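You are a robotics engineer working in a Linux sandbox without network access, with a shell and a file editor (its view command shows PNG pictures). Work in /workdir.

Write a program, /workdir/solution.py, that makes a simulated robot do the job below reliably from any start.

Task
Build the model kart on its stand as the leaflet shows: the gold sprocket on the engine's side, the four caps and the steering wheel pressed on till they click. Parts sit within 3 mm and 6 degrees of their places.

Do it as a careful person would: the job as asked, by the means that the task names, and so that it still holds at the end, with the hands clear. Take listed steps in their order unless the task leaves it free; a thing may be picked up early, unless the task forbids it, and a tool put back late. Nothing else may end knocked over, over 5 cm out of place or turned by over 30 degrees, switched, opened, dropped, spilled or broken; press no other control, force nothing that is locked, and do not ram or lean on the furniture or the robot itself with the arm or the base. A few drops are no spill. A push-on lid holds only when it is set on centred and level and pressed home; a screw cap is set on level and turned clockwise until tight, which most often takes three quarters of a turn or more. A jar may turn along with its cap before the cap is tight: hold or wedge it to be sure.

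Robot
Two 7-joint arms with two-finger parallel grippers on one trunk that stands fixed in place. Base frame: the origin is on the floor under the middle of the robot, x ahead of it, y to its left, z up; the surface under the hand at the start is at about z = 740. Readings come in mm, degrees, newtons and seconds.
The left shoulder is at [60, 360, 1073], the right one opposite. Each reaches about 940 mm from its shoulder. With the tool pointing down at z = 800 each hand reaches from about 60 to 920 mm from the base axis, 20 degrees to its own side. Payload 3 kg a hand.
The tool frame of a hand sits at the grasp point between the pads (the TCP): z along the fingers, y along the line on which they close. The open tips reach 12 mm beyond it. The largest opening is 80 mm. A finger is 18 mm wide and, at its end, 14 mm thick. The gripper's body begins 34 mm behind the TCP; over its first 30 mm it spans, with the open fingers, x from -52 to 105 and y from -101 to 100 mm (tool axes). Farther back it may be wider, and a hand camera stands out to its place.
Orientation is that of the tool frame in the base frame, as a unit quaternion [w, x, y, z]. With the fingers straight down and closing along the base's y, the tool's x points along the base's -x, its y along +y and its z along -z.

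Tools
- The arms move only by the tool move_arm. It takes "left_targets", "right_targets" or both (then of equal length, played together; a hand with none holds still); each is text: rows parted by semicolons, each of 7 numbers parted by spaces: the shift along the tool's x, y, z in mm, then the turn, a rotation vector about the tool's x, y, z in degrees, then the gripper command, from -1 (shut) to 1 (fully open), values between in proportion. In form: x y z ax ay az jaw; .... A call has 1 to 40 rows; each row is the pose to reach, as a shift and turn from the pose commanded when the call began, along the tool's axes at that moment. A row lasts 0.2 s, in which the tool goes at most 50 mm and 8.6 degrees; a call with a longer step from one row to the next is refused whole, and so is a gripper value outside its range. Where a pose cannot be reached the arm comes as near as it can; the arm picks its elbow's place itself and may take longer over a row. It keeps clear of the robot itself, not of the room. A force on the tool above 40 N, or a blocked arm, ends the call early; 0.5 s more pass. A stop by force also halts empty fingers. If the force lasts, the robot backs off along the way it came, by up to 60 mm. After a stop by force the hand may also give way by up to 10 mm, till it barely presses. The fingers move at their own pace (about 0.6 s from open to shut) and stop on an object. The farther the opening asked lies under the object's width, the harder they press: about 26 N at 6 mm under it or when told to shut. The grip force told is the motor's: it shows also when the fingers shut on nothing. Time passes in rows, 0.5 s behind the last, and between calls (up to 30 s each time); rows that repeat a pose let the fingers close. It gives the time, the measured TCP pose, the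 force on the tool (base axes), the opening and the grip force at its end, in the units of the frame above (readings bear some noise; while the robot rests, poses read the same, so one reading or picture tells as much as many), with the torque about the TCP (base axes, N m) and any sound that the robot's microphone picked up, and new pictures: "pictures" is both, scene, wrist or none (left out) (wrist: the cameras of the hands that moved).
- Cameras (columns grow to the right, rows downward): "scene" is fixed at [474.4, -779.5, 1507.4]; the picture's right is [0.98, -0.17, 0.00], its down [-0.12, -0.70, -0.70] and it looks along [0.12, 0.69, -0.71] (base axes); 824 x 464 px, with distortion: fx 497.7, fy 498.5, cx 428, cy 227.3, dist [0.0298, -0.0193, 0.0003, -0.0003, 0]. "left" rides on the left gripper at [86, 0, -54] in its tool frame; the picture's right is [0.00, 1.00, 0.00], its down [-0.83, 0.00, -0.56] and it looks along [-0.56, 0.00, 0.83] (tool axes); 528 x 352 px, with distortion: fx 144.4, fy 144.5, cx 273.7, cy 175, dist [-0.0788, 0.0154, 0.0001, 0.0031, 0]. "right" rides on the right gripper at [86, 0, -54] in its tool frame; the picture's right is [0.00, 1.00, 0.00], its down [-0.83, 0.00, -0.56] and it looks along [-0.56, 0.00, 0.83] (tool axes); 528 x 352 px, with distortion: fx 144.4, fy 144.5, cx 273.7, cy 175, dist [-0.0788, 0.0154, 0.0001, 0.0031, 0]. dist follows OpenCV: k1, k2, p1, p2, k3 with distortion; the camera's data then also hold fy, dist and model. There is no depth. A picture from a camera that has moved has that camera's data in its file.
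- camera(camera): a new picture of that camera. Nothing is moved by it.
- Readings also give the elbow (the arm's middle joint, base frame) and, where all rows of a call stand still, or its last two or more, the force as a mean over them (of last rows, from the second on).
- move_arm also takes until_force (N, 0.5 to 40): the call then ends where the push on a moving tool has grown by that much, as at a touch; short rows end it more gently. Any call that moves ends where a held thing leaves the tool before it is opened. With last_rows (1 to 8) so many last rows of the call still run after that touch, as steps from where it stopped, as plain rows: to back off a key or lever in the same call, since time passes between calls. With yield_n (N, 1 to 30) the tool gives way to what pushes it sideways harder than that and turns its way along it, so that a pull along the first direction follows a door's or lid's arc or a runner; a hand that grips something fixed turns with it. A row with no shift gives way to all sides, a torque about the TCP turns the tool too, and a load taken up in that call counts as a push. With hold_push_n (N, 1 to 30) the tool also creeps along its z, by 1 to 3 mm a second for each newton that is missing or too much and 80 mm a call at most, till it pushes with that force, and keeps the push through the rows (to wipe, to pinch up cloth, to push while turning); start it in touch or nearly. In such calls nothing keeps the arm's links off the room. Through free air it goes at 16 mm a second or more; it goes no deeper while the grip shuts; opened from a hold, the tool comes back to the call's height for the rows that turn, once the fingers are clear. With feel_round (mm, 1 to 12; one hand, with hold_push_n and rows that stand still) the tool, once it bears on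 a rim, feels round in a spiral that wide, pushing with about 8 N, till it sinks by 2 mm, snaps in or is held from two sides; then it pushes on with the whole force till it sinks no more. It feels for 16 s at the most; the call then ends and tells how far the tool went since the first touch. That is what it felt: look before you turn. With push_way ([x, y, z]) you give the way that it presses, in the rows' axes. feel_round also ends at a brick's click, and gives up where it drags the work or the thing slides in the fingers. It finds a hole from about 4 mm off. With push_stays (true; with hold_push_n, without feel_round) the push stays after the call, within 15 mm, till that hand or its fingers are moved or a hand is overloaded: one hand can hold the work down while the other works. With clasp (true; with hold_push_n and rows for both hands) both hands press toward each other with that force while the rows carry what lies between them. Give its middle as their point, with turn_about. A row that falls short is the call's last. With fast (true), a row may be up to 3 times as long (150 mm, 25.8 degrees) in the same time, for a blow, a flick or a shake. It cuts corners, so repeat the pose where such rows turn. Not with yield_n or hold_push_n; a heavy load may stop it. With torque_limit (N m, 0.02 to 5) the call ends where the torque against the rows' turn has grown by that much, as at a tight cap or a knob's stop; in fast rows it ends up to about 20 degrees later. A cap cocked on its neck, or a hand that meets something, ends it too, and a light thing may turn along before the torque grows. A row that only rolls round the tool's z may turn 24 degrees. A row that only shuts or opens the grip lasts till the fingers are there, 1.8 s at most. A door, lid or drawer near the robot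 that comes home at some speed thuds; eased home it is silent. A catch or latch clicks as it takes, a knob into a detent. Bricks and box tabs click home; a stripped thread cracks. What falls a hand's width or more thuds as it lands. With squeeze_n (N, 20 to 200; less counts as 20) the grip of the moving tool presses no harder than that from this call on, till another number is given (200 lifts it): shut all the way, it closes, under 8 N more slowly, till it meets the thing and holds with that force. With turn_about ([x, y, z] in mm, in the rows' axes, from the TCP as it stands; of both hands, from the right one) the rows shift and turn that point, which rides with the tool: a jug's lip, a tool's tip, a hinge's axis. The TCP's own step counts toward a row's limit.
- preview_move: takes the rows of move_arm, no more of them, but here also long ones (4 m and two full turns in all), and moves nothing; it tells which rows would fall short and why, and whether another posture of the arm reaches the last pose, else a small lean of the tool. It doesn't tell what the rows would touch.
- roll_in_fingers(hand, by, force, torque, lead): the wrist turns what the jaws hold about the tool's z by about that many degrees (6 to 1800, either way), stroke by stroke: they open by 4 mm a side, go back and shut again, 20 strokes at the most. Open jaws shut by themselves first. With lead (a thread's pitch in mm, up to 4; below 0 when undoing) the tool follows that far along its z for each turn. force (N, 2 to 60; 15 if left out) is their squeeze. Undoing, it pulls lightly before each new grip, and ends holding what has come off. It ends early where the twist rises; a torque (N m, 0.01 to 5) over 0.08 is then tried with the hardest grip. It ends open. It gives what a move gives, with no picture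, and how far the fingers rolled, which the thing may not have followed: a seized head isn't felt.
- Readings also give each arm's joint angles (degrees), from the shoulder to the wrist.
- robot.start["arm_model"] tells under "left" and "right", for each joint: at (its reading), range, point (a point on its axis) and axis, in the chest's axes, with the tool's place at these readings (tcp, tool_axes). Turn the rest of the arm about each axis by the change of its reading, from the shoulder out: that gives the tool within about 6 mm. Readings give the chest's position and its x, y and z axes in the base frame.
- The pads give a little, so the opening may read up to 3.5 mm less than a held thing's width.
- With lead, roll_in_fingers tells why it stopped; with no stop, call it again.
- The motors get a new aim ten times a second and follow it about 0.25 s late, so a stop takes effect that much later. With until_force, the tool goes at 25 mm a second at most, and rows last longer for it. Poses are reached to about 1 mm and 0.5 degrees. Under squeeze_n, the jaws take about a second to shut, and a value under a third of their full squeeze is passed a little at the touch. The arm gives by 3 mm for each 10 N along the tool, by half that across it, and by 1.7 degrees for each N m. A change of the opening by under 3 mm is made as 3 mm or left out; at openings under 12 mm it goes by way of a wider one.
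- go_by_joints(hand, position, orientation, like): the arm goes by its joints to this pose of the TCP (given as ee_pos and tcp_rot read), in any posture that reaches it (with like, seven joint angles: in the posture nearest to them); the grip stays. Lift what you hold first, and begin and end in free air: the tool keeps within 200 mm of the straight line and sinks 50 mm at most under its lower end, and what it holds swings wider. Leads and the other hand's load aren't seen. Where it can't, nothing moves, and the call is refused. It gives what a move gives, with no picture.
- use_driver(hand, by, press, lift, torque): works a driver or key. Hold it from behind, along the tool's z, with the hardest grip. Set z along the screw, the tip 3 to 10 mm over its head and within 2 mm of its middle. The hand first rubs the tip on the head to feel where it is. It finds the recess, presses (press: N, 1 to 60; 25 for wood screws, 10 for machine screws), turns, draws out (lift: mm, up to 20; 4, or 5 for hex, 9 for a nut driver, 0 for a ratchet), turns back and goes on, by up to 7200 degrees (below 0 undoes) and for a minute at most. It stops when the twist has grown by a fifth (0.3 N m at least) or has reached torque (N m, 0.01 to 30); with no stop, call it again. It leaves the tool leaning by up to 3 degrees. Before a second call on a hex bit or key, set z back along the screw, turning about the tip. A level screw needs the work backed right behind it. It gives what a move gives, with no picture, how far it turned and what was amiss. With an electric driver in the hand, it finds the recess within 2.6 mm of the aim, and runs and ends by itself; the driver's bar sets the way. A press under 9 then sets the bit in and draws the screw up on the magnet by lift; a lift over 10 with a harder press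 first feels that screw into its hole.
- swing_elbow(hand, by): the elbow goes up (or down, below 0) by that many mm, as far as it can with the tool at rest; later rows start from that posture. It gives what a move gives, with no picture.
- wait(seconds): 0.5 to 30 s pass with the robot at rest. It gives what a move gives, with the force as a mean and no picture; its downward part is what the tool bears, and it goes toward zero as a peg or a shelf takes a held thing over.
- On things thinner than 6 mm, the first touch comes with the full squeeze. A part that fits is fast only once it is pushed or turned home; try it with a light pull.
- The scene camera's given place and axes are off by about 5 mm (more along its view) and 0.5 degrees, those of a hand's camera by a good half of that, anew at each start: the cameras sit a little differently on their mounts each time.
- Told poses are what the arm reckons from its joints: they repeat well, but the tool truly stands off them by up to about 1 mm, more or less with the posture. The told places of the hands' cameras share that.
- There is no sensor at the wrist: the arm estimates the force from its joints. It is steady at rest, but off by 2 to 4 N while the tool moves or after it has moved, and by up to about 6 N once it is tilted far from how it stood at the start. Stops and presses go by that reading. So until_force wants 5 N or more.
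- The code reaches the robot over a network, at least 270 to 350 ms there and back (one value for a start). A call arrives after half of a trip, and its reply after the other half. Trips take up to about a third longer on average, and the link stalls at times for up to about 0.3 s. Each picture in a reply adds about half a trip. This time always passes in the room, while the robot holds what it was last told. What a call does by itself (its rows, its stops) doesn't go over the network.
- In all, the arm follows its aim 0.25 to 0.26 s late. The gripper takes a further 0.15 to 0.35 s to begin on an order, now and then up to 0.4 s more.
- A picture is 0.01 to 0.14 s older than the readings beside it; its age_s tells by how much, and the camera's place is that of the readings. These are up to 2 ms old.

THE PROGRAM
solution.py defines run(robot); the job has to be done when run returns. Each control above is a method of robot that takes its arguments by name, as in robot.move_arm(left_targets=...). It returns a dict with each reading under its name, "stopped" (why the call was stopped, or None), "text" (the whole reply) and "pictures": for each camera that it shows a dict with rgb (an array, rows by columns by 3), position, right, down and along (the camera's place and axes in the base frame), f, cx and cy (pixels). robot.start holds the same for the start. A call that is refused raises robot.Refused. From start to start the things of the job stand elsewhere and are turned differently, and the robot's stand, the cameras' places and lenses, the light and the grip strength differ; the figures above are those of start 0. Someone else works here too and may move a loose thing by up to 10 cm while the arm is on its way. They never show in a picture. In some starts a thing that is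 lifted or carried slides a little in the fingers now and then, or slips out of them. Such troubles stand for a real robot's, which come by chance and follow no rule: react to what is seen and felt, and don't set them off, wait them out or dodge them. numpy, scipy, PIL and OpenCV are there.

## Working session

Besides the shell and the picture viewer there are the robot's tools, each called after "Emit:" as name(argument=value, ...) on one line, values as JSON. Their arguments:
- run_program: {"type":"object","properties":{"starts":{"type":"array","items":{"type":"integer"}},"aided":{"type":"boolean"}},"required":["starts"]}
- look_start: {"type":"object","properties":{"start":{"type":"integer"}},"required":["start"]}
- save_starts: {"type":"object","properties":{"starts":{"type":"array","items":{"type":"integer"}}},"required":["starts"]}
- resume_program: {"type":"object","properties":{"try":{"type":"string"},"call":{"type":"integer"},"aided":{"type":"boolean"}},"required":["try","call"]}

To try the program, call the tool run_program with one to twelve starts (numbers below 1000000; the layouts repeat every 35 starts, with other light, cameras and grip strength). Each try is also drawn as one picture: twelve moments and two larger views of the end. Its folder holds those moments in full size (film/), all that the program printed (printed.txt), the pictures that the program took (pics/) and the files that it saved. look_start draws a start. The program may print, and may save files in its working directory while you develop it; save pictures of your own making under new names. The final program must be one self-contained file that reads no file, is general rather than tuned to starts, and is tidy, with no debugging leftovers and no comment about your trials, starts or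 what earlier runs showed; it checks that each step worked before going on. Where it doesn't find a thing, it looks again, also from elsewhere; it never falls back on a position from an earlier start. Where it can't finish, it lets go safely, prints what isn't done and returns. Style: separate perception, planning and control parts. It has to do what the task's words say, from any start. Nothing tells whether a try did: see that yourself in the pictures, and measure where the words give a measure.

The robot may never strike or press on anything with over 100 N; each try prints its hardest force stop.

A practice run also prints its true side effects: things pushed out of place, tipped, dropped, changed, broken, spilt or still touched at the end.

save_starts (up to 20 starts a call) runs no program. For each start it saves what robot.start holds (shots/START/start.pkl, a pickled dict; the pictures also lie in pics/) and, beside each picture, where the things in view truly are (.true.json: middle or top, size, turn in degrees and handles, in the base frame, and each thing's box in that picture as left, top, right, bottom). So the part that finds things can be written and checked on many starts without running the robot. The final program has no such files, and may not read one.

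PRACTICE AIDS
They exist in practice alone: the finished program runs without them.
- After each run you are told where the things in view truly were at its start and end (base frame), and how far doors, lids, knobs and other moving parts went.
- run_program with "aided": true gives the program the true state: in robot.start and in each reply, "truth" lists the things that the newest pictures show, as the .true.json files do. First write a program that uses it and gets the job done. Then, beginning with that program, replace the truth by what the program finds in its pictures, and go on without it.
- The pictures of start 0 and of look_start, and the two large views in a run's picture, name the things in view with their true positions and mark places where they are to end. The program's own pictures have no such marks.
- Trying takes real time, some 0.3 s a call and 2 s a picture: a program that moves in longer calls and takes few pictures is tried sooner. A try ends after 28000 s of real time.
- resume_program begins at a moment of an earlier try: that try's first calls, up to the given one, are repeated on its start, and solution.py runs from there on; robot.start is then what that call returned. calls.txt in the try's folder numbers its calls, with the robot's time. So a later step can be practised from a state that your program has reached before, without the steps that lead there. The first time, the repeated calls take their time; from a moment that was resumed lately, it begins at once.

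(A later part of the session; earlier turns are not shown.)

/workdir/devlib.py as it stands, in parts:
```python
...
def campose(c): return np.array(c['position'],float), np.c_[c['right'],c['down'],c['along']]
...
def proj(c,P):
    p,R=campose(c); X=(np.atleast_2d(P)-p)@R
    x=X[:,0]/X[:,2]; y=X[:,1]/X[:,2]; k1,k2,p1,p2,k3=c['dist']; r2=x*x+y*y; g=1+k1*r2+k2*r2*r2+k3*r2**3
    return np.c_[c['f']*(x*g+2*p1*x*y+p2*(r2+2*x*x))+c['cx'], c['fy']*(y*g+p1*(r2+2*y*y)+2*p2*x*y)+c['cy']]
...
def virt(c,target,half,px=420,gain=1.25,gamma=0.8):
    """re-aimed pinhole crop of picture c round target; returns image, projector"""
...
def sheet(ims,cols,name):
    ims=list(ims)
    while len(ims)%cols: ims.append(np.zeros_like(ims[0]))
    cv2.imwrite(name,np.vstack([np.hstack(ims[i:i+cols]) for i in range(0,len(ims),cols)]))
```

```bash
cd /workdir && cat src/10_geometry.py src/20_kit.py src/30_views.py
```

```text
"""Builds the model kart on its stand with two arms and their hand cameras.

Parts of this file: geometry, the kit (shapes and places), perception, planning, control.
Lengths are in mm, angles in degrees and poses are 4 x 4 matrices.
"""
import itertools

import cv2
import numpy as np
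from scipy import ndimage
from scipy.spatial import ConvexHull, cKDTree
from scipy.spatial.transform import Rotation

# ======================================================================================
# Geometry
# ======================================================================================

UP = np.array([0.0, 0.0, 1.0])


def unit(v):
    v = np.asarray(v, float)
    return v / np.maximum(np.linalg.norm(v, axis=-1, keepdims=True), 1e-12)


def dot(a, b):
    return np.einsum("...i,...i->...", a, b)


def frame(origin=(0, 0, 0), axes=None):
    pose = np.eye(4)
    pose[:3, 3] = origin
    if axes is not None:
        pose[:3, :3] = axes
    return pose


def shift(x=0.0, y=0.0, z=0.0):
    return frame((x, y, z))


def turn(x=0.0, y=0.0, z=0.0):
    """The pose turned by a rotation vector."""
    return frame(axes=Rotation.from_rotvec([x, y, z], degrees=True).as_matrix())


def inverse(pose):
    return frame(-pose[:3, 3] @ pose[:3, :3], pose[:3, :3].T)


def carry(pose, points):
    return np.asarray(points, float) @ pose[:3, :3].T + pose[:3, 3]


def rotvec(pose):
    return Rotation.from_matrix(pose[..., :3, :3]).as_rotvec(degrees=True)


def tilt_of(pose):
    return np.degrees(np.arccos(np.clip(pose[..., 2, 2], -1, 1)))


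def nudged(pose, step, pivot):
    """The pose shifted by step[:3] and turned by step[3:] about the pivot."""
    return shift(*(pivot + step[:3])) @ turn(*step[3:]) @ shift(*-pivot) @ pose


def gap_between(a, b, point=(0, 0, 0)):
    """Distance at a body point, and angle, between two poses of the body."""
    return (float(np.linalg.norm(carry(a, point) - carry(b, point))),
            float(np.linalg.norm(rotvec(inverse(a) @ b))))


def blend(a, b, share):
    axes = (turn(*(share * rotvec(b @ inverse(a)))) @ a)[:3, :3]
    return frame(a[:3, 3] + share * (b[:3, 3] - a[:3, 3]), axes)


class Piece:
    """A convex solid: the hull of its core points, swollen by a rounding radius."""

    def __init__(self, colour, core, rounding=0.0):
        self.colour, self.core, self.rounding = colour, np.array(core, float), rounding

    def moved(self, pose):
        return Piece(self.colour, carry(pose, self.core), self.rounding)


def span(extent):
    return (-extent, extent) if np.isscalar(extent) else extent


def box(colour, x, y, z, rounding=0.0):
    """A block; each extent is a half width or a pair of bounds."""
    sides = [(low + rounding, high - rounding) for low, high in map(span, (x, y, z))]
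    return Piece(colour, list(itertools.product(*sides)), rounding)


def rod(colour, axis, profile, at=(0, 0, 0), sides=24):
    """A solid turned about an axis; the profile lists (place along the axis, radius)."""
    angles = (np.arange(sides) + 0.5) * 2 * np.pi / sides
    rings = np.vstack([np.c_[np.full(sides, place), radius * np.cos(angles), radius * np.sin(angles)]
                       for place, radius in profile])
    return Piece(colour, np.roll(rings, "xyz".index(axis), axis=1) + at)


def prism(colour, axis, extent, outline, rounding=0.0):
    """An outline in the other two axes, drawn out along an axis."""
    low, high = span(extent)
    layers = [np.insert(np.array(outline, float), "xyz".index(axis), place, axis=1)
              for place in (low + rounding, high - rounding)]
    return Piece(colour, np.vstack(layers), rounding)


def mirrored(axis, *pieces):
    flip = np.diag([-1.0 if name == axis else 1.0 for name in "xyzw"])
    return [*pieces, *(piece.moved(flip) for piece in pieces)]


class Shape:
    """A rigid body of convex pieces, with what is needed to draw it and to keep clear of it."""

    def __init__(self, pieces, edge_step=1.0, skin_step=2.0):
        self.pieces = pieces
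        self.colours = np.array([piece.colour for piece in pieces])
        planes, edges, skin = [], [], []
        for number, piece in enumerate(pieces):
            hull = ConvexHull(piece.core)
            creases = self._creases(hull)
            planes.append(self._planes(piece, hull, creases))
            edges += [self._edge_samples(piece, number, crease, edge_step) for crease in creases]
            skin.append(self._skin_samples(piece, number, hull, creases, skin_step))
        self.planes = np.vstack(planes).astype(np.float32)
        self.first_plane = np.cumsum([0] + [len(block) for block in planes[:-1]])
        self.edges = np.vstack(edges)
        skin = np.vstack(skin)
        skin = skin[self.distance(skin[:, :3] + 0.3 * skin[:, 3:6]) > 0.05]
        self.skin, self.skin_normal, self.skin_area = skin[:, :3], skin[:, 3:6], skin[:, 6]
        self.skin_colour = self.colours[skin[:, 7].astype(int)]
        self.low = np.min([piece.core.min(0) - piece.rounding for piece in pieces], axis=0)
        self.high = np.max([piece.core.max(0) + piece.rounding for piece in pieces], axis=0)
        self.centre = (self.low + self.high) / 2
        self.radius = float(np.linalg.norm(self.skin - self.centre, axis=1).max())
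        around = unit([v for v in itertools.product((-1, 0, 1), repeat=3) if any(v)])
        corners = np.vstack([(piece.core[:, None] + piece.rounding * around).reshape(-1, 3) for piece in pieces])
        self.corners = corners[ConvexHull(corners).vertices]

    @staticmethod
    def _creases(hull):
        normals = hull.equations[:, :3]
        return [(*np.delete(hull.simplices[face], k), normals[face], normals[other])
                for face in range(len(normals)) for k, other in enumerate(hull.neighbors[face])
                if face < other and normals[face] @ normals[other] < 0.9999]

    @staticmethod
    def _planes(piece, hull, creases):
        normals = list(hull.equations[:, :3])
        if piece.rounding:
            normals += [unit(one + other) for _, _, one, other in creases]
        normals = unit(np.unique(np.round(normals, 4) + 0.0, axis=0))
        return np.c_[normals, -(piece.core @ normals.T).max(0) - piece.rounding]

    @staticmethod
    def _edge_samples(piece, number, crease, step):
        """Rows of: point, direction, the normals of both faces, rounding, piece, length."""
        a, b = piece.core[crease[0]], piece.core[crease[1]]
        length = np.linalg.norm(b - a)
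        count = max(1, round(length / step))
        points = a + ((np.arange(count) + 0.5) / count)[:, None] * (b - a)
        rest = np.r_[(b - a) / length, crease[2], crease[3], piece.rounding, number, length / count]
        return np.c_[points, np.tile(rest, (count, 1))]

    @staticmethod
    def _skin_samples(piece, number, hull, creases, step):
        """Rows of: point, normal, area, piece; evenly strewn over the surface."""
        normals, corners = hull.equations[:, :3], piece.core[hull.simplices]
        if piece.rounding:
            swollen = [corners + piece.rounding * normals[:, None]]
            swollen += [piece.core[[a, b]] + piece.rounding * unit(one + other) for a, b, one, other in creases]
            points = np.vstack([block.reshape(-1, 3) for block in swollen])
            hull = ConvexHull(points)
            normals, corners = hull.equations[:, :3], points[hull.simplices]
        areas = np.linalg.norm(np.cross(corners[:, 1] - corners[:, 0], corners[:, 2] - corners[:, 0]), axis=1) / 2
        count = max(12, round(areas.sum() / step ** 2))
        ticks = (np.arange(count) + 0.5) / count * areas.sum()
        face = np.minimum(np.searchsorted(np.cumsum(areas), ticks), len(areas) - 1)
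        u = np.sqrt(np.clip((np.cumsum(areas)[face] - ticks) / np.maximum(areas[face], 1e-9), 0, 1))[:, None]
        v = (np.arange(count) * 0.618034 % 1)[:, None]
        points = (1 - u) * corners[face, 0] + u * (1 - v) * corners[face, 1] + u * v * corners[face, 2]
        return np.c_[points, normals[face], np.full(count, areas.sum() / count), np.full(count, number)]

    def distance(self, points):
        """Roughly the signed distance of points from the body; never too large."""
        points = np.asarray(points, np.float32)
        out = np.empty(len(points), np.float32)
        for start in range(0, len(points), 2000):
            heights = points[start:start + 2000] @ self.planes[:, :3].T + self.planes[:, 3]
            out[start:start + 2000] = np.maximum.reduceat(heights, self.first_plane, axis=1).min(1)
        return out

    def cast(self, eye, rays):
        """Depth and colour of the first hit of unit rays from the eye (infinite depth for none)."""
        depth, colour = np.full(len(rays), np.inf), np.full(len(rays), -1)
        near = np.flatnonzero(np.linalg.norm(np.cross(rays, self.centre - eye), axis=1) < self.radius + 2)
        heights = (self.planes[:, :3] @ eye + self.planes[:, 3]).astype(np.float32)
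        for start in range(0, len(near), 1000):
            rows = near[start:start + 1000]
            slopes = rays[rows].astype(np.float32) @ self.planes[:, :3].T
            slopes[np.abs(slopes) < 1e-7] = 1e-7
            reach = -heights / slopes
            enter = np.maximum.reduceat(np.where(slopes < 0, reach, 0), self.first_plane, axis=1)
            leave = np.minimum.reduceat(np.where(slopes > 0, reach, np.inf), self.first_plane, axis=1)
            enter[enter >= leave] = np.inf
            depth[rows] = enter.min(1)
            colour[rows] = np.where(np.isfinite(depth[rows]), self.colours[enter.argmin(1)], -1)
        return depth, colour

    def contours(self, eye):
        """The rims of all pieces as seen from the eye: edge rows, points and outward directions."""
        sight = eye - self.edges[:, :3]
        rows = np.flatnonzero(dot(sight, self.edges[:, 6:9]) * dot(sight, self.edges[:, 9:12]) < 0)
        edges = self.edges[rows]
        outward = unit(np.cross(edges[:, 3:6], sight[rows]))
        outward *= np.sign(dot(outward, edges[:, 6:9] + edges[:, 9:12]))[:, None]
        return rows, edges[:, :3] + edges[:, 12:13] * outward, outward


# ======================================================================================
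# The kit: shapes of the parts and of the chassis, and where each part belongs
# Each part has the kart's axes (x ahead, y left, z up) and its origin under its sockets.
# ======================================================================================

MAT, WOOD, BLACK, GREY, STEEL, WHITE, RED, ORANGE, YELLOW, GOLD, BLUE, PURPLE, GREEN = range(13)


def rear_axle():
    return [rod(STEEL, "y", [(-66, 3.5), (66, 3.5)], sides=16),
            rod(STEEL, "y", [(-11, 6), (11, 6)], sides=16),
            rod(GOLD, "y", [(-30, 12), (-26.5, 12)]),
            rod(BLACK, "y", [(27, 10), (29.5, 10)]),
            *mirrored("y", rod(STEEL, "y", [(34, 5.2), (38.5, 5.2)], sides=16),
                      rod(BLACK, "y", [(66, 16), (68, 19), (74, 20), (86, 20), (92, 19), (94, 16)], sides=32),
                      rod(STEEL, "y", [(65.7, 11), (94.3, 11)]))]


def axle_cap():
    return [box(ORANGE, 15, 6, (0, 7)),
            prism(ORANGE, "y", 6, [(-14, 8), (14, 8), (-14, 9), (14, 9), (-7, 12), (7, 12)], 1)]


def front_wheel():
    return [box(GREY, 7, 7, (0, 14)),
            box(BLACK, 3.3, 3.3, (-0.1, 14.1)),
            rod(STEEL, "y", [(7, 2.5), (15, 2.5)], (0, 0, 7), sides=12),
            rod(BLACK, "y", [(15, 15), (16.5, 17.2), (21, 18), (28, 18), (32.5, 17.2), (34, 15)], (0, 0, 7), sides=32),
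            rod(STEEL, "y", [(14.7, 11), (34.3, 11)], (0, 0, 7))]


def kingpin_cap():
    return [rod(YELLOW, "z", [(0, 7.5), (10.3, 7.5), (12, 6)])]


def seat():
    return [box(BLACK, 22, 15, (0, 7)),
            box(BLACK, (-26, 28), 21, (7, 11), 1.5),
            prism(BLACK, "y", 21, [(-25, 9), (-22, 9), (-32.5, 56.5), (-34.5, 56)], 1.5),
            *mirrored("y", prism(BLACK, "y", (19.5, 22.5), [(-25, 8), (25, 8), (25, 13), (-12, 25), (-27, 25)], 1),
                      prism(BLACK, "y", (19.5, 22.5), [(-25, 8), (-12, 8), (-12, 25), (-27, 45), (-31, 45)], 1))]


def radiator():
    return [box(GREY, 8, 13, (0, 7)),
            box(GREY, 5, 13, (7, 47), 1),
            rod(BLUE, "z", [(47, 3.2), (50, 3.2)], sides=16)]


def engine():
    return [box(STEEL, 17, 12, (0, 7)),
            box(STEEL, 17, 12, (7, 19), 2),
            box(BLACK, (-9, 13), 11.5, (19, 37)),
            box(RED, (-9, 13), 11, (37, 41), 1.5),
            rod(GREEN, "x", [(13, 6.5), (27, 6.5)], (0, 0, 27)),
            rod(WHITE, "z", [(41, 1.6), (45, 1.6)], (2, 0, 0), sides=12)]


def fuel_tank():
    return [box(WHITE, 13, 12, (0, 8)),
            box(WHITE, 13, 12, (8, 28), 2.5),
            rod(BLACK, "z", [(28, 4), (32, 4)], sides=16)]


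def silencer():
    return [box(BLACK, 6, 20, (0, 7)),
            box(BLACK, 4, 15, (7, 16)),
            rod(STEEL, "y", [(-36, 4), (-29, 8.6), (29, 8.6), (36, 4)], (0, 0, 24)),
            *mirrored("y", rod(BLACK, "y", [(11.5, 9), (14.5, 9)], (0, 0, 24)))]


def steering_column():
    return [box(GREY, 14, 9, (0, 7)),
            box(GREY, (-9, 1), 5, (7, 43), 1),
            box(GREY, (-10, 2), 6, (42, 45)),
            box(STEEL, (-6.4, -1.6), 2.4, (45, 53)),
            prism(PURPLE, "y", 5, [(8, 8), (12, 8), (3, 41), (-1, 41)], 1)]


def steering_wheel():
    face = shift(-2, 0, 16) @ turn(y=-25)
    arc = rod(BLACK, "y", [(-3.1, 2.4), (3.1, 2.4)], (19.3, 0, 0), sides=10)
    spoke = box(STEEL, (4.5, 17.5), 3, (-0.7, 0.7))
    return [box(BLACK, 6, 6, (0, 11)),
            rod(RED, "z", [(-3, 4.6), (2, 4.6)], sides=16).moved(face),
            *(arc.moved(face @ turn(z=angle)) for angle in range(0, 360, 18)),
            *(spoke.moved(face @ turn(z=angle)) for angle in (-80, 80, 180))]


def nose_cone():
    return [box(RED, 9, 32, (0, 7)),
            prism(RED, "z", (7, 23), [(-7, 63), (-7, -63), (4, 63), (4, -63), (20, 32), (20, -32)], 3),
            *mirrored("y", box(WHITE, (-4, 17), (3.5, 9), (23, 23.1)))]


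def number_panel():
    return [box(RED, 14, 12, (0, 7)),
            prism(RED, "y", 14, [(-9, 9), (15, 9), (15, 11), (-13, 52), (-16, 52)], 2),
            prism(YELLOW, "y", 11.5, [(11.9, 19.2), (11.4, 18.9), (-4.6, 43.4), (-5.1, 43.1)])]


def rear_bumper():
    return [box(BLACK, 7, 36, (0, 7)),
            box(BLACK, 8, 92, (7, 21), 2.5),
            *mirrored("y", box(BLACK, 9, (56, 92), (7, 28), 3))]


def side_pod():
    return [box(RED, 42, 9, (0, 7)),
            prism(RED, "z", (7, 23), [(-48, -7), (48, -7), (-48, 6), (48, 6), (-36, 14), (36, 14)], 3),
            box(WHITE, 36, (1, 7), (23, 23.1))]


# ======================================================================================
# Perception: pictures
# ======================================================================================

CAMERA_IN_TOOL = frame((86, 0, -54)) @ turn(y=-34.2) @ turn(z=90)
LAST_CLEAR_ROW = 272


class View:
    """One picture of a hand camera, with the place that it was taken from."""

    def __init__(self, picture, hand, opening):
        self.hand, self.opening = hand, opening
        self.rgb = np.asarray(picture["rgb"])
        self.focal = np.array([picture["f"], picture.get("fy", picture["f"])])
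        self.middle = np.array([picture["cx"], picture["cy"]])
        self.dist = np.array(picture.get("dist", np.zeros(5)), float)
        axes = np.c_[picture["right"], picture["down"], picture["along"]]
        self.told = frame(picture["position"], Rotation.from_matrix(axes).as_matrix())
        self.pose = self.told
        self.tool = self.told @ inverse(CAMERA_IN_TOOL)
        self.smooth = cv2.GaussianBlur(self.rgb.astype(np.float32), (0, 0), 0.6)

    @property
    def eye(self):
        return self.pose[:3, 3]

    def project(self, points):
        """Pixels of points; those behind the camera come out far off the picture."""
        local = (points - self.eye) @ self.pose[:3, :3]
        depth = np.maximum(local[..., 2], 1e-2)
        x, y = np.clip(local[..., 0] / depth, -4, 4), np.clip(local[..., 1] / depth, -4, 4)
        k1, k2, p1, p2, k3 = self.dist
        r2 = x * x + y * y
        gain = 1 + r2 * (k1 + r2 * (k2 + r2 * k3))
        bent = np.stack([x * gain + 2 * p1 * x * y + p2 * (r2 + 2 * x * x),
                         y * gain + 2 * p2 * x * y + p1 * (r2 + 2 * y * y)], axis=-1)
        return bent * self.focal + self.middle

    def rays(self, pixels):
        lens = np.array([[self.focal[0], 0, self.middle[0]], [0, self.focal[1], self.middle[1]], [0, 0, 1]])
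        flat = cv2.undistortPointsIter(np.asarray(pixels, float).reshape(-1, 1, 2), lens, self.dist,
                                       None, None, (3, 30, 1e-6)).reshape(-1, 2)
        return unit(np.c_[flat, np.ones(len(flat))]) @ self.pose[:3, :3].T

    def holds(self, pixels, margin=3):
        return ((pixels[..., 0] > margin) & (pixels[..., 0] < self.rgb.shape[1] - 1 - margin)
                & (pixels[..., 1] > margin) & (pixels[..., 1] < LAST_CLEAR_ROW))


def sample(image, pixels):
    """Bilinear samples of an image at a two-dimensional array of pixels."""
    pixels = pixels.astype(np.float32)
    return cv2.remap(image, pixels[..., 0], pixels[..., 1], cv2.INTER_LINEAR, borderMode=cv2.BORDER_REPLICATE)


def first_hit(bodies, eye, rays):
    """Depth and colour of what rays meet first among (shape, pose) bodies."""
    depth, colour = np.full(len(rays), np.inf), np.full(len(rays), -1)
    for shape, pose in bodies:
        new_depth, new_colour = shape.cast(carry(inverse(pose), eye), rays @ pose[:3, :3])
        colour = np.where(new_depth < depth, new_colour, colour)
        depth = np.minimum(depth, new_depth)
    return depth, colour


class Outline:
    """The points at which a body should show an edge in a view."""

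    def __init__(self, view, shape, pose, others=(), most=500):
        rows, points, outward = shape.contours(carry(inverse(pose), view.eye))
        points, outward = carry(pose, points), outward @ pose[:3, :3].T
        keep = np.flatnonzero(view.holds(view.project(points)))
        stride = len(keep) // most + 1
        keep = keep[::stride]
        rows, points, outward = rows[keep], points[keep], outward[keep]
        away = np.linalg.norm(points - view.eye, axis=1)
        beside = points + outward * (0.7 * away / view.focal[0])[:, None]
        depth, behind = first_hit([(shape, pose), *others], view.eye, unit(beside - view.eye))
        inside = shape.colours[shape.edges[rows, 13].astype(int)]
        seen = (depth > away - 1.5) & (behind != inside)
        self.rows, self.points, self.outward = rows[seen], points[seen], outward[seen]
        self.inside, self.behind = inside[seen], behind[seen]
        self.pixels = view.project(self.points)
        along = view.project(self.points + 0.1 * shape.edges[self.rows, 3:6] @ pose[:3, :3].T) - self.pixels
        across = view.project(self.points + 0.1 * self.outward) - self.pixels
        normals = unit(np.c_[-along[:, 1], along[:, 0]])
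        self.normals = normals * np.sign(dot(normals, across))[:, None]
        self.scale = np.maximum(dot(self.normals, across) / 0.1, 1e-3)
        self.length = np.linalg.norm(along, axis=1) / 0.1 * shape.edges[self.rows, 14] * stride
```

```bash
cd /workdir && cat devlib.py && cat solution.py
```

```text
import numpy as np, cv2, pickle, json
from scipy.spatial.transform import Rotation as Rot
def quat2R(q): return Rot.from_quat([q[1],q[2],q[3],q[0]]).as_matrix()
def R2quat(R):
    q=Rot.from_matrix(R).as_quat(); return [q[3],q[0],q[1],q[2]]
def rv(v): return Rot.from_rotvec(np.radians(v)).as_matrix()
def Rz(a): return rv([0,0,a])
def Ry(a): return rv([0,a,0])
def Rx(a): return rv([a,0,0])
DOWN=np.diag([-1.,1,-1])
CAM_P=np.array([86.,0,-54]); 
def _camR():
    a=np.array([-0.5625,0,0.8268]); a/=np.linalg.norm(a); r=np.array([0,1.,0]); d=np.cross(a,r); return np.c_[r,d,a]
CAM_R=_camR()
def campose(c): return np.array(c['position'],float), np.c_[c['right'],c['down'],c['along']]
def K(c): return np.array([[c['f'],0,c['cx']],[0,c['fy'],c['cy']],[0,0,1.]])
def ray(c,uv):
    n=cv2.undistortPointsIter(np.array(uv,float).reshape(-1,1,2),K(c),np.array(c['dist'],float),None,None,(3,100,1e-9)).reshape(-1,2)
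    p,R=campose(c); return (np.c_[n,np.ones(len(n))]@R.T)
def onplane(c,uv,z):
    d=ray(c,uv); p,R=campose(c); return p+d*((z-p[2])/d[:,2])[:,None]
def proj(c,P):
    p,R=campose(c); X=(np.atleast_2d(P)-p)@R
    x=X[:,0]/X[:,2]; y=X[:,1]/X[:,2]; k1,k2,p1,p2,k3=c['dist']; r2=x*x+y*y; g=1+k1*r2+k2*r2*r2+k3*r2**3
    return np.c_[c['f']*(x*g+2*p1*x*y+p2*(r2+2*x*x))+c['cx'], c['fy']*(y*g+p1*(r2+2*y*y)+2*p2*x*y)+c['cy']]
class Dev:
    def __init__(s,robot):
        s.r=robot; s.last=robot.start; s.jaw={'left':1.,'right':1.}; s.shots=[]
    def pose(s,h): return np.array(s.last[h+'_ee_pos'],float), quat2R(s.last[h+'_tcp_rot'])
    def rows(s,h,p,R,jaw,speed=45.,turn=8.):
        p0,R0=s.pose(h); d=R0.T@(np.array(p,float)-p0); w=np.degrees(Rot.from_matrix(R0.T@R).as_rotvec())
        n=max(1,int(np.ceil(max(np.linalg.norm(d)/speed,np.linalg.norm(w)/turn))))
        return [list(d*k/n)+list(w*k/n)+[jaw] for k in range(1,n+1)]
    def txt(s,rows): return '; '.join(' '.join('%.3f'%v for v in r) for r in rows)
    def move(s,h,p,R=None,jaw=None,speed=45.,turn=8.,hold=0,**kw):
        if R is None: R=s.pose(h)[1]
        if jaw is not None: s.jaw[h]=jaw
        while True:
            rows=s.rows(h,p,R,s.jaw[h],speed,turn); rows+= [rows[-1]]*hold
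            s.last=s.r.move_arm(**{h+'_targets':s.txt(rows[:40])},**kw)
            if len(rows)<=40 or s.last['stopped']: break
        p1,R1=s.pose(h); e=np.linalg.norm(p1-p); a=np.degrees(Rot.from_matrix(R1.T@R).magnitude())
        if s.last['stopped'] or e>2 or a>1.5: print('move',h,np.round(p,1),'err %.1f %.1f'%(e,a),s.last['stopped'],s.last[h+'_joint angles'])
        return s.last
    def grip(s,h,jaw,**kw):
        s.jaw[h]=jaw; s.last=s.r.move_arm(**{h+'_targets':'0 0 0 0 0 0 %.3f'%jaw},**kw); return s.last
    def shot(s,h,tag=''):
        o=s.r.camera(camera=h); c=dict(o['pictures'][h]); c['tag']=tag; c['cam']=h
        if h!='scene': c['tcp']=s.pose(h); c['width']=s.last[h+'_grip_width']
        c['truth']=o.get('truth'); s.shots.append(c); return c
    def tool_for_cam(s,campos,target,upv):
        a=np.array(target,float)-campos; a/=np.linalg.norm(a); r=np.cross(a,upv); r/=np.linalg.norm(r); d=np.cross(a,r)
        R=np.c_[r,d,a]@CAM_R.T; return np.array(campos)-R@CAM_P,R
    def save(s,name='shots.pkl'): pickle.dump(s.shots,open(name,'wb'))
def virt(c,target,half,px=420,gain=1.25,gamma=0.8):
    """re-aimed pinhole crop of picture c round target; returns image, projector"""
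    p,R=campose(c); a=np.array(target,float)-p; d=np.linalg.norm(a); a/=d
    r=np.cross(a,[0,0,1.]); 
    if np.linalg.norm(r)<0.2: r=-R[:,0]-a*(a@-R[:,0])
    r/=np.linalg.norm(r); dn=np.cross(a,r); f=px/2/half*d
    u,v=np.meshgrid(np.arange(px)-px/2+.5,np.arange(px)-px/2+.5)
    P=p+(a*f+u.reshape(-1,1)*r+v.reshape(-1,1)*dn)
    uv=np.clip(proj(c,P),-1e4,1e4).astype(np.float32).reshape(px,px,2)
    im=cv2.remap(c['rgb'],uv[...,0],uv[...,1],cv2.INTER_LANCZOS4)
    im=np.clip(255*(im/255.*gain)**gamma,0,255).astype(np.uint8)[:,:,::-1].copy()
    def pr(X):
        X=np.atleast_2d(X)-p; return np.c_[X@r/(X@a)*f+px/2-.5,X@dn/(X@a)*f+px/2-.5]
    return im,pr
def sheet(ims,cols,name):
    ims=list(ims)
    while len(ims)%cols: ims.append(np.zeros_like(ims[0]))
    cv2.imwrite(name,np.vstack([np.hstack(ims[i:i+cols]) for i in range(0,len(ims),cols)]))
import sys, os, time
sys.path.insert(0,'/workdir')
from devlib import *
def view(D,h,target,yaw,tilt,el,tag,zmin=822):
    R=Rz(yaw)@Ry(-tilt)@DOWN
    low=min((R@np.array(q))[2] for q in ([9,0,12],[-9,0,12],[108,0,-35],[70,0,-30]))
    z=zmin-low; cz=z+(R@CAM_P)[2]
    cam=np.array(target,float)-Rz(yaw)@[(cz-target[2])/np.tan(np.radians(el)),0,0]; cam[2]=cz
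    p=cam-R@CAM_P
    D.move(h,p,R,hold=1); D.shot(h,tag)
def run(robot):
    D=Dev(robot); t0=time.time()
    T=robot.start['truth']; ax=T[0]['centre']
    if abs(ax[0]-593)<5:
        D.move('right',[480,-480,1080],DOWN); h='left'
        D.move(h,[500,200,900],DOWN)
        for y in (90,45,0,-45,-90,-135): view(D,h,(593,285,770),y,0,60,'t_axle',825)
        D.move(h,[500,200,900],DOWN)
        for t in ((543,145,780),(543,55,770),(543,-35,780)):
            for y in (30,0,-40,-90): view(D,h,t,y,28,30,'ch_low',815)
        D.move(h,[480,-130,860],DOWN)
        for w in (1,-1):
            D.move(h,[460,-110,780],DOWN,jaw=w,hold=3)
            o=D.move(h,[460,-110,745],DOWN,speed=3,until_force=6); print('touch',o['left_ee_pos'],o['left_wrist_force'])
            D.move(h,[460,-110,800],DOWN)
        for k in range(6):
            p=np.array([480,-60,840])+np.random.randn(3)*[30,30,8]; R=Rz(np.random.randn()*30)@DOWN; out=[]
            for j in range(3):
                D.move(h,p,R); q,Q=D.pose(h); out.append('%s %s'%(np.round(q-p,1),np.round(np.degrees(Rot.from_matrix(Q@R.T).as_rotvec()),2)))
            D.last=robot.wait(seconds=1); q,Q=D.pose(h); print(*out,np.round(q-p,1),sep=' | ')
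        t=D.last['time']; D.last=robot.go_by_joints(hand='left',position=[500,350,1000],orientation=R2quat(DOWN),like=[0,-10,0,140,0,50,0]); print(D.last['time']-t,D.last['text'])
        print(robot.preview_move(left_targets='-300 0 200 0 0 0 1; -450 0 200 0 0 0 1; -100 0 200 0 0 170 1'))
        D.save(); return
    if abs(ax[1]-285)<5:
        L=[('left',[('engine',(729,396),49,786,45,25,36),('silencer',(628,432),115,772,40,38,22),('seat',(807,133),109,779,66,40,29)])]
    else:
        L=[('right',[('steer',(521,-315),0,781,66,25,20)]),('left',[('bumper',(763,340),-35,768,40,95,18),('axle',(693,185),90,776,30,95,26)])]
    for h,parts in L:
        o='right' if h=='left' else 'left'; sg=1 if h=='left' else -1
        for k,s in ((h,sg),(o,-sg)): D.last=robot.go_by_joints(hand=k,position=[500,350*s,1000],orientation=R2quat(DOWN),like=[0,-10,0,140,0,50,0])
        if parts[0][0]=='steer':
            for y in (-60,-20,20,60,100,140): view(D,h,(521,-315,772),y,20,40,'t_steer',812)
            D.move(h,[500,350*sg,1000],DOWN)
        Ro=Rx(90*sg)@Rz(-90*sg)@DOWN; cam=np.array([520,-40*sg,1080.])
        D.move(o,[500,-300*sg,1050],Rz(-90*sg)@DOWN)
        D.move(o,cam-Ro@CAM_P,Ro)
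        for n,c,ax,z,w,rad,below in parts:
            yaw=(ax-90+90)%180-90; R=Rz(yaw)@DOWN
            D.last=robot.go_by_joints(hand=h,position=[500,350*sg,1000],orientation=R2quat(DOWN),like=[0,-10,0,140,0,50,0])
            D.move(h,[c[0],c[1],870],R,jaw=w/40-1); D.move(h,[c[0],c[1],z+45],R,hold=1); D.shot(h,n+'_pre')
            D.move(h,[c[0],c[1],z],R,speed=15,hold=1)
            D.grip(h,-1); print(n,D.last[h+'_grip_width'],D.last[h+'_grasp_force'],D.last[h+'_wrist_force'])
            D.move(h,[c[0],c[1],870],R); D.shot(h,n+'_held')
            D.move(h,[520,200*sg,1090],Rz(-90*sg)@DOWN)
            for pitch,yw,dist in ((90,-90,rad+45),(90,-45,rad+45),(90,0,rad+45),(90,90,rad+45),(45,90,rad*.8+45+below*.7),(45,0,rad*.8+45+below*.7),(0,0,max(45,rad*.8)+below)):
                Rh=Rx(-(90-pitch)*sg)@Rz(yw*sg)@DOWN
                D.move(h,cam+[0,dist*sg,3 if pitch else -8],Rh,hold=1); cc=D.shot(o,n); cc['holder']=D.pose(h); cc['grasp']=(np.array([c[0],c[1],z]),R)
            D.move(h,[520,200*sg,1090],DOWN)
            D.move(h,[c[0],c[1],870],R); D.move(h,[c[0],c[1],z+20],R); D.move(h,[c[0],c[1],z+.5],R,speed=10); D.grip(h,w/40-1); D.move(h,[c[0],c[1],870],R)
        D.move(h,[500,350*sg,1000],DOWN); D.move(o,[500,-300*sg,1050],Rz(-90*sg)@DOWN)
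    D.save()
```

View /workdir/v/leaf.png

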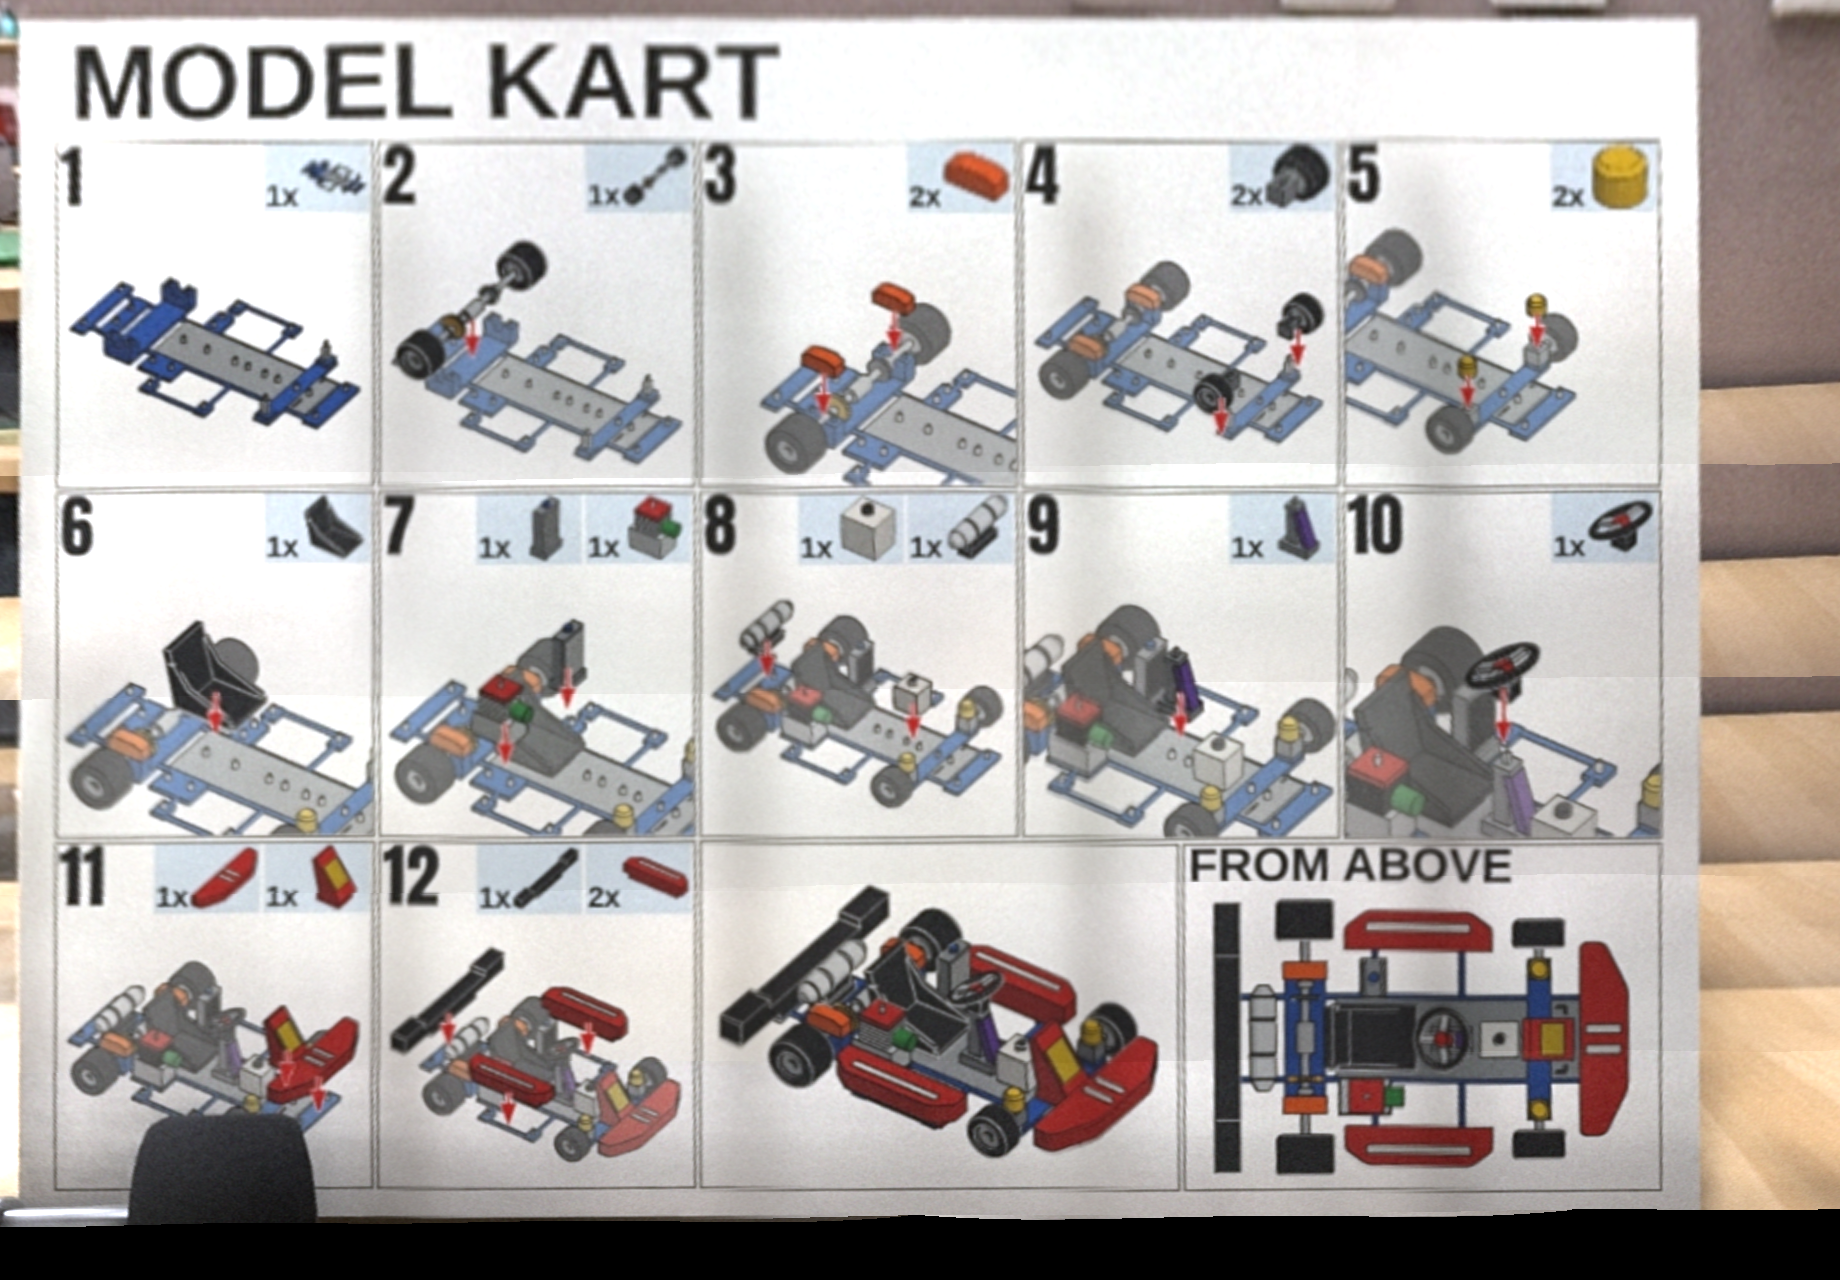

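View /workdir/start0/pics/000_scene.png

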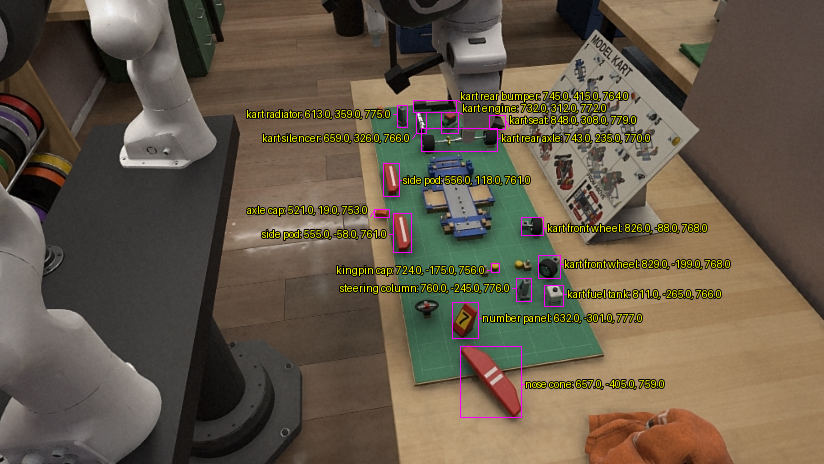

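```bash
cd /workdir && ls v runs runs/006_start27 && cat mosaic.py
```

```text
runs:
002_start1
004_start0
005_start27
006_start27
007_start23
007_start25
008_start22
008_start23
008_start25

runs/006_start27:
calls.txt
film
film.png
pics
printed.txt
shots.pkl
solution.py

v:
a.png
ch_front.png
ch_mid.png
ch_rear.png
leaf.png
m0.png
m1.png
m2.png
m3.png
m4.png
m5.png
p1.png
p2.png
p3.png
from devlib import *
from scipy.optimize import minimize
S=pickle.load(open('runs/005_start27/shots.pkl','rb'))
def frame(q):
    Y=Rz(-3.5+q[0]); up=Ry(q[1])@np.array([134.,0,265]); up/=np.linalg.norm(up); n=np.array([-up[2],0,up[0]])
    return np.array([675,-333,740.])+Y@n*q[2], Y@np.array([0,1.,0]), Y@up
def rect(c,q,s):
    o,a,b=frame(q); u,v=np.meshgrid(np.arange(440,-20,-s),np.arange(310,-10,-s))
    P=o+u.reshape(-1,1)*a+v.reshape(-1,1)*b
    uv=proj(c,P).astype(np.float32).reshape(*u.shape,2); p,R=campose(c); X=((P-p)@R).reshape(*u.shape,3)
    d=np.linalg.norm(X,axis=2)
    ok=(X[...,2]>0.45*d)&(uv[...,0]>2)&(uv[...,0]<525)&(uv[...,1]>2)&(uv[...,1]<210)
    return cv2.remap(c['rgb'],uv[...,0],uv[...,1],cv2.INTER_CUBIC).astype(np.float32),ok*(85/d)**8
def cost(q):
    L=[rect(c,q,2.) for c in S]; W=sum(w for _,w in L)+1e-9; m=sum(i[...,1]*w for i,w in L)/W
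    return sum((w*(i[...,1]-m)**2).sum() for i,w in L)/W.sum()
r=minimize(cost,[0,0,0],method='Nelder-Mead',options=dict(initial_simplex=[[0,0,0],[1,0,0],[0,2,0],[0,0,6]],maxfev=120)); print(r.x,r.fun)
L=[rect(c,r.x,0.25) for c in S]; L=[(i,w**2) for i,w in L]; W=sum(w for _,w in L)+1e-19; m=sum(i*w[...,None] for i,w in L)/W[...,None]
m=np.clip(m*255/np.percentile(m,90,axis=(0,1)),0,255)
cv2.imwrite('v/leaf.png',m[:,:,::-1])
```

```bash
cd /workdir && cat > ortho.py <<'E'
from devlib import *
S=[c for c in pickle.load(open('runs/006_start27/shots.pkl','rb')) if c['tag'].startswith('ch_')]
for c in S[:7]: print(c['tag'],np.round(c['position']),np.round(c['along'],2))
s=0.2
X,Y=np.meshgrid(np.arange(-160,150,s),np.arange(100,-100,-s))
P=np.stack([443+Y,-45-X,np.full_like(X,778)],-1).reshape(-1,3)
L=[]
for c in S:
    uv=proj(c,P).astype(np.float32).reshape(*X.shape,2); p,R=campose(c); Q=((P-p)@R).reshape(*X.shape,3); d=np.linalg.norm(Q,axis=2)
    ok=(Q[...,2]>0.45*d)&(uv[...,0]>2)&(uv[...,0]<525)&(uv[...,1]>2)&(uv[...,1]<265)
    im=cv2.remap(c['rgb'],uv[...,0],uv[...,1],cv2.INTER_CUBIC)
    ok&=im.max(2)>30
    L.append((im,(ok*(100/d)**6).astype(np.float32)))
W=sum(w for _,w in L)+1e-19; m=sum(i*w[...,None] for i,w in L)/W[...,None]
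m=np.clip(255*(m/255*1.2)**0.85,0,255).astype(np.uint8)[:,:,::-1].copy()
for x in range(-150,150,10):
    u=int((x+160)/s); cv2.line(m,(u,0),(u,10),(255,255,255)); 
    if x%20==0: cv2.putText(m,str(x),(u-12,24),0,0.45,(255,255,255))
for y in range(-90,100,10):
    v=int((100-y)/s); cv2.line(m,(0,v),(10,v),(255,255,255)); cv2.putText(m,str(y),(12,v+4),0,0.45,(255,255,255))
cv2.imwrite('v/a.png',m)
E
python ortho.py
```

```text
ch_rear [442.   0. 866.] [-0.    0.56 -0.83]
ch_rear [410.  13. 866.] [ 0.4   0.39 -0.82]
ch_rear [397.  44. 867.] [ 0.56  0.01 -0.83]
ch_rear [411.  78. 866.] [ 0.39 -0.4  -0.83]
ch_rear [442.  90. 867.] [ 0.   -0.56 -0.83]
ch_rear [474.  77. 866.] [-0.39 -0.4  -0.83]
ch_rear [487.  45. 866.] [-0.57  0.   -0.82]
```

View /workdir/v/a.png

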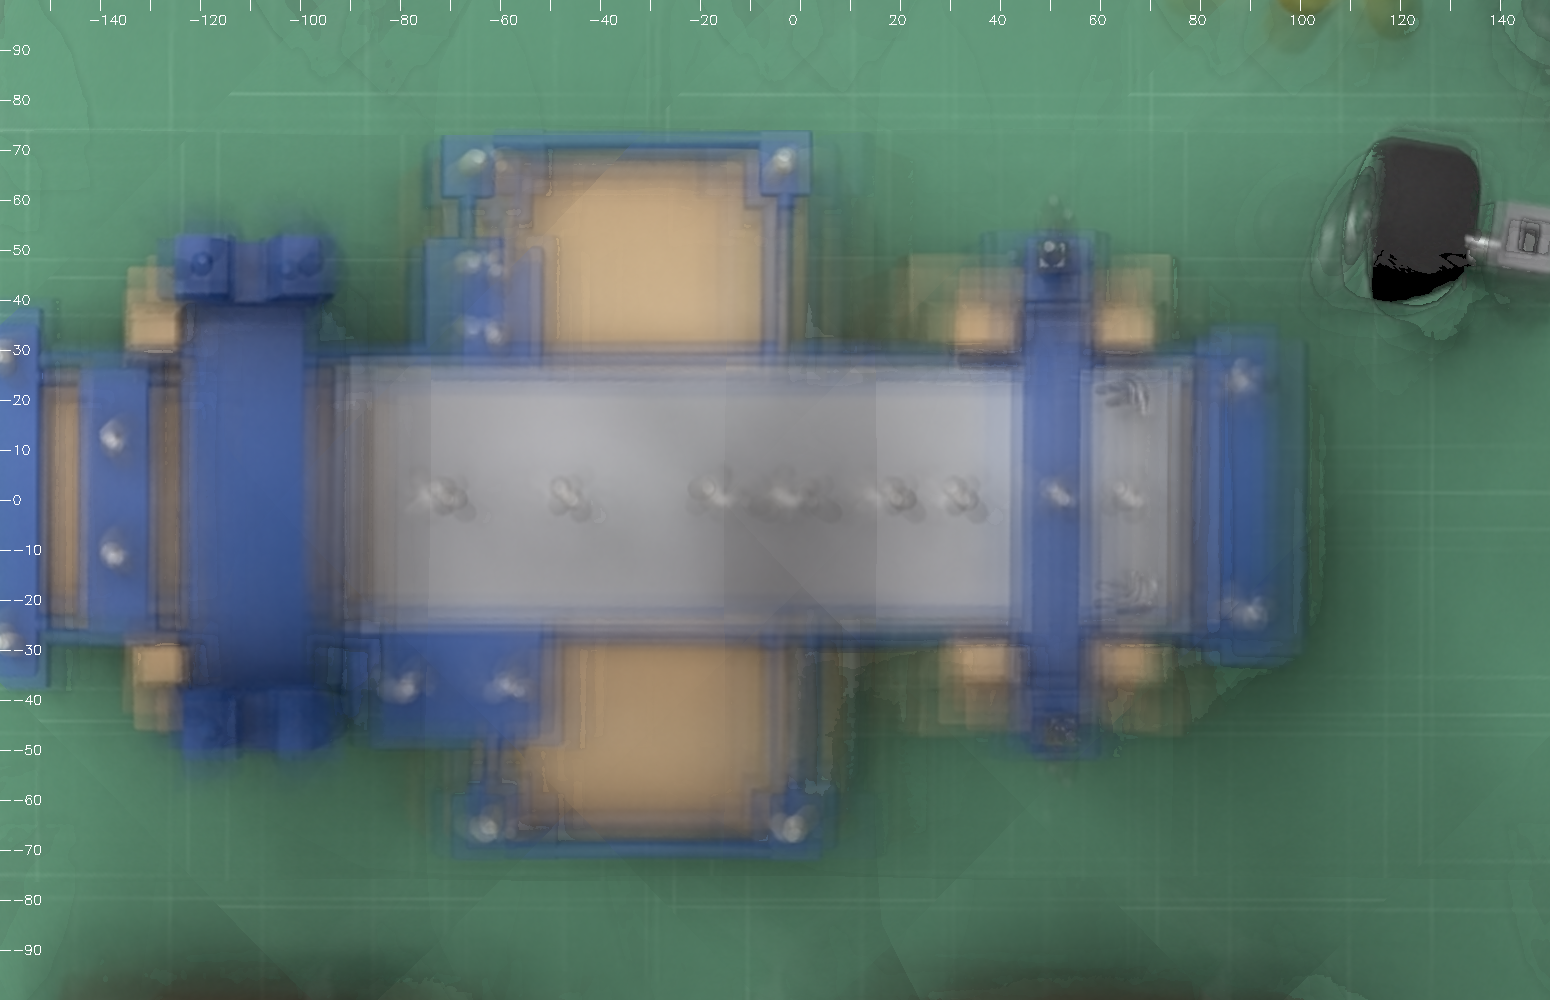

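```bash
cd /workdir && cat > t.py <<'E'
from devlib import *
S=[c for c in pickle.load(open('runs/008_start23/shots.pkl','rb')) if c['tag']=='ch_low']
ims=[]
for i,t,h in ((1,(543,165,778),62),(3,(543,165,778),62),(5,(543,85,770),62),(9,(543,-5,775),55),(11,(543,-5,775),55),(6,(500,90,770),50)):
    ims.append(virt(S[i],t,h,560)[0][90:490])
sheet(ims,3,'v/a.png')
E
python t.py
```

```text
(no output)
```

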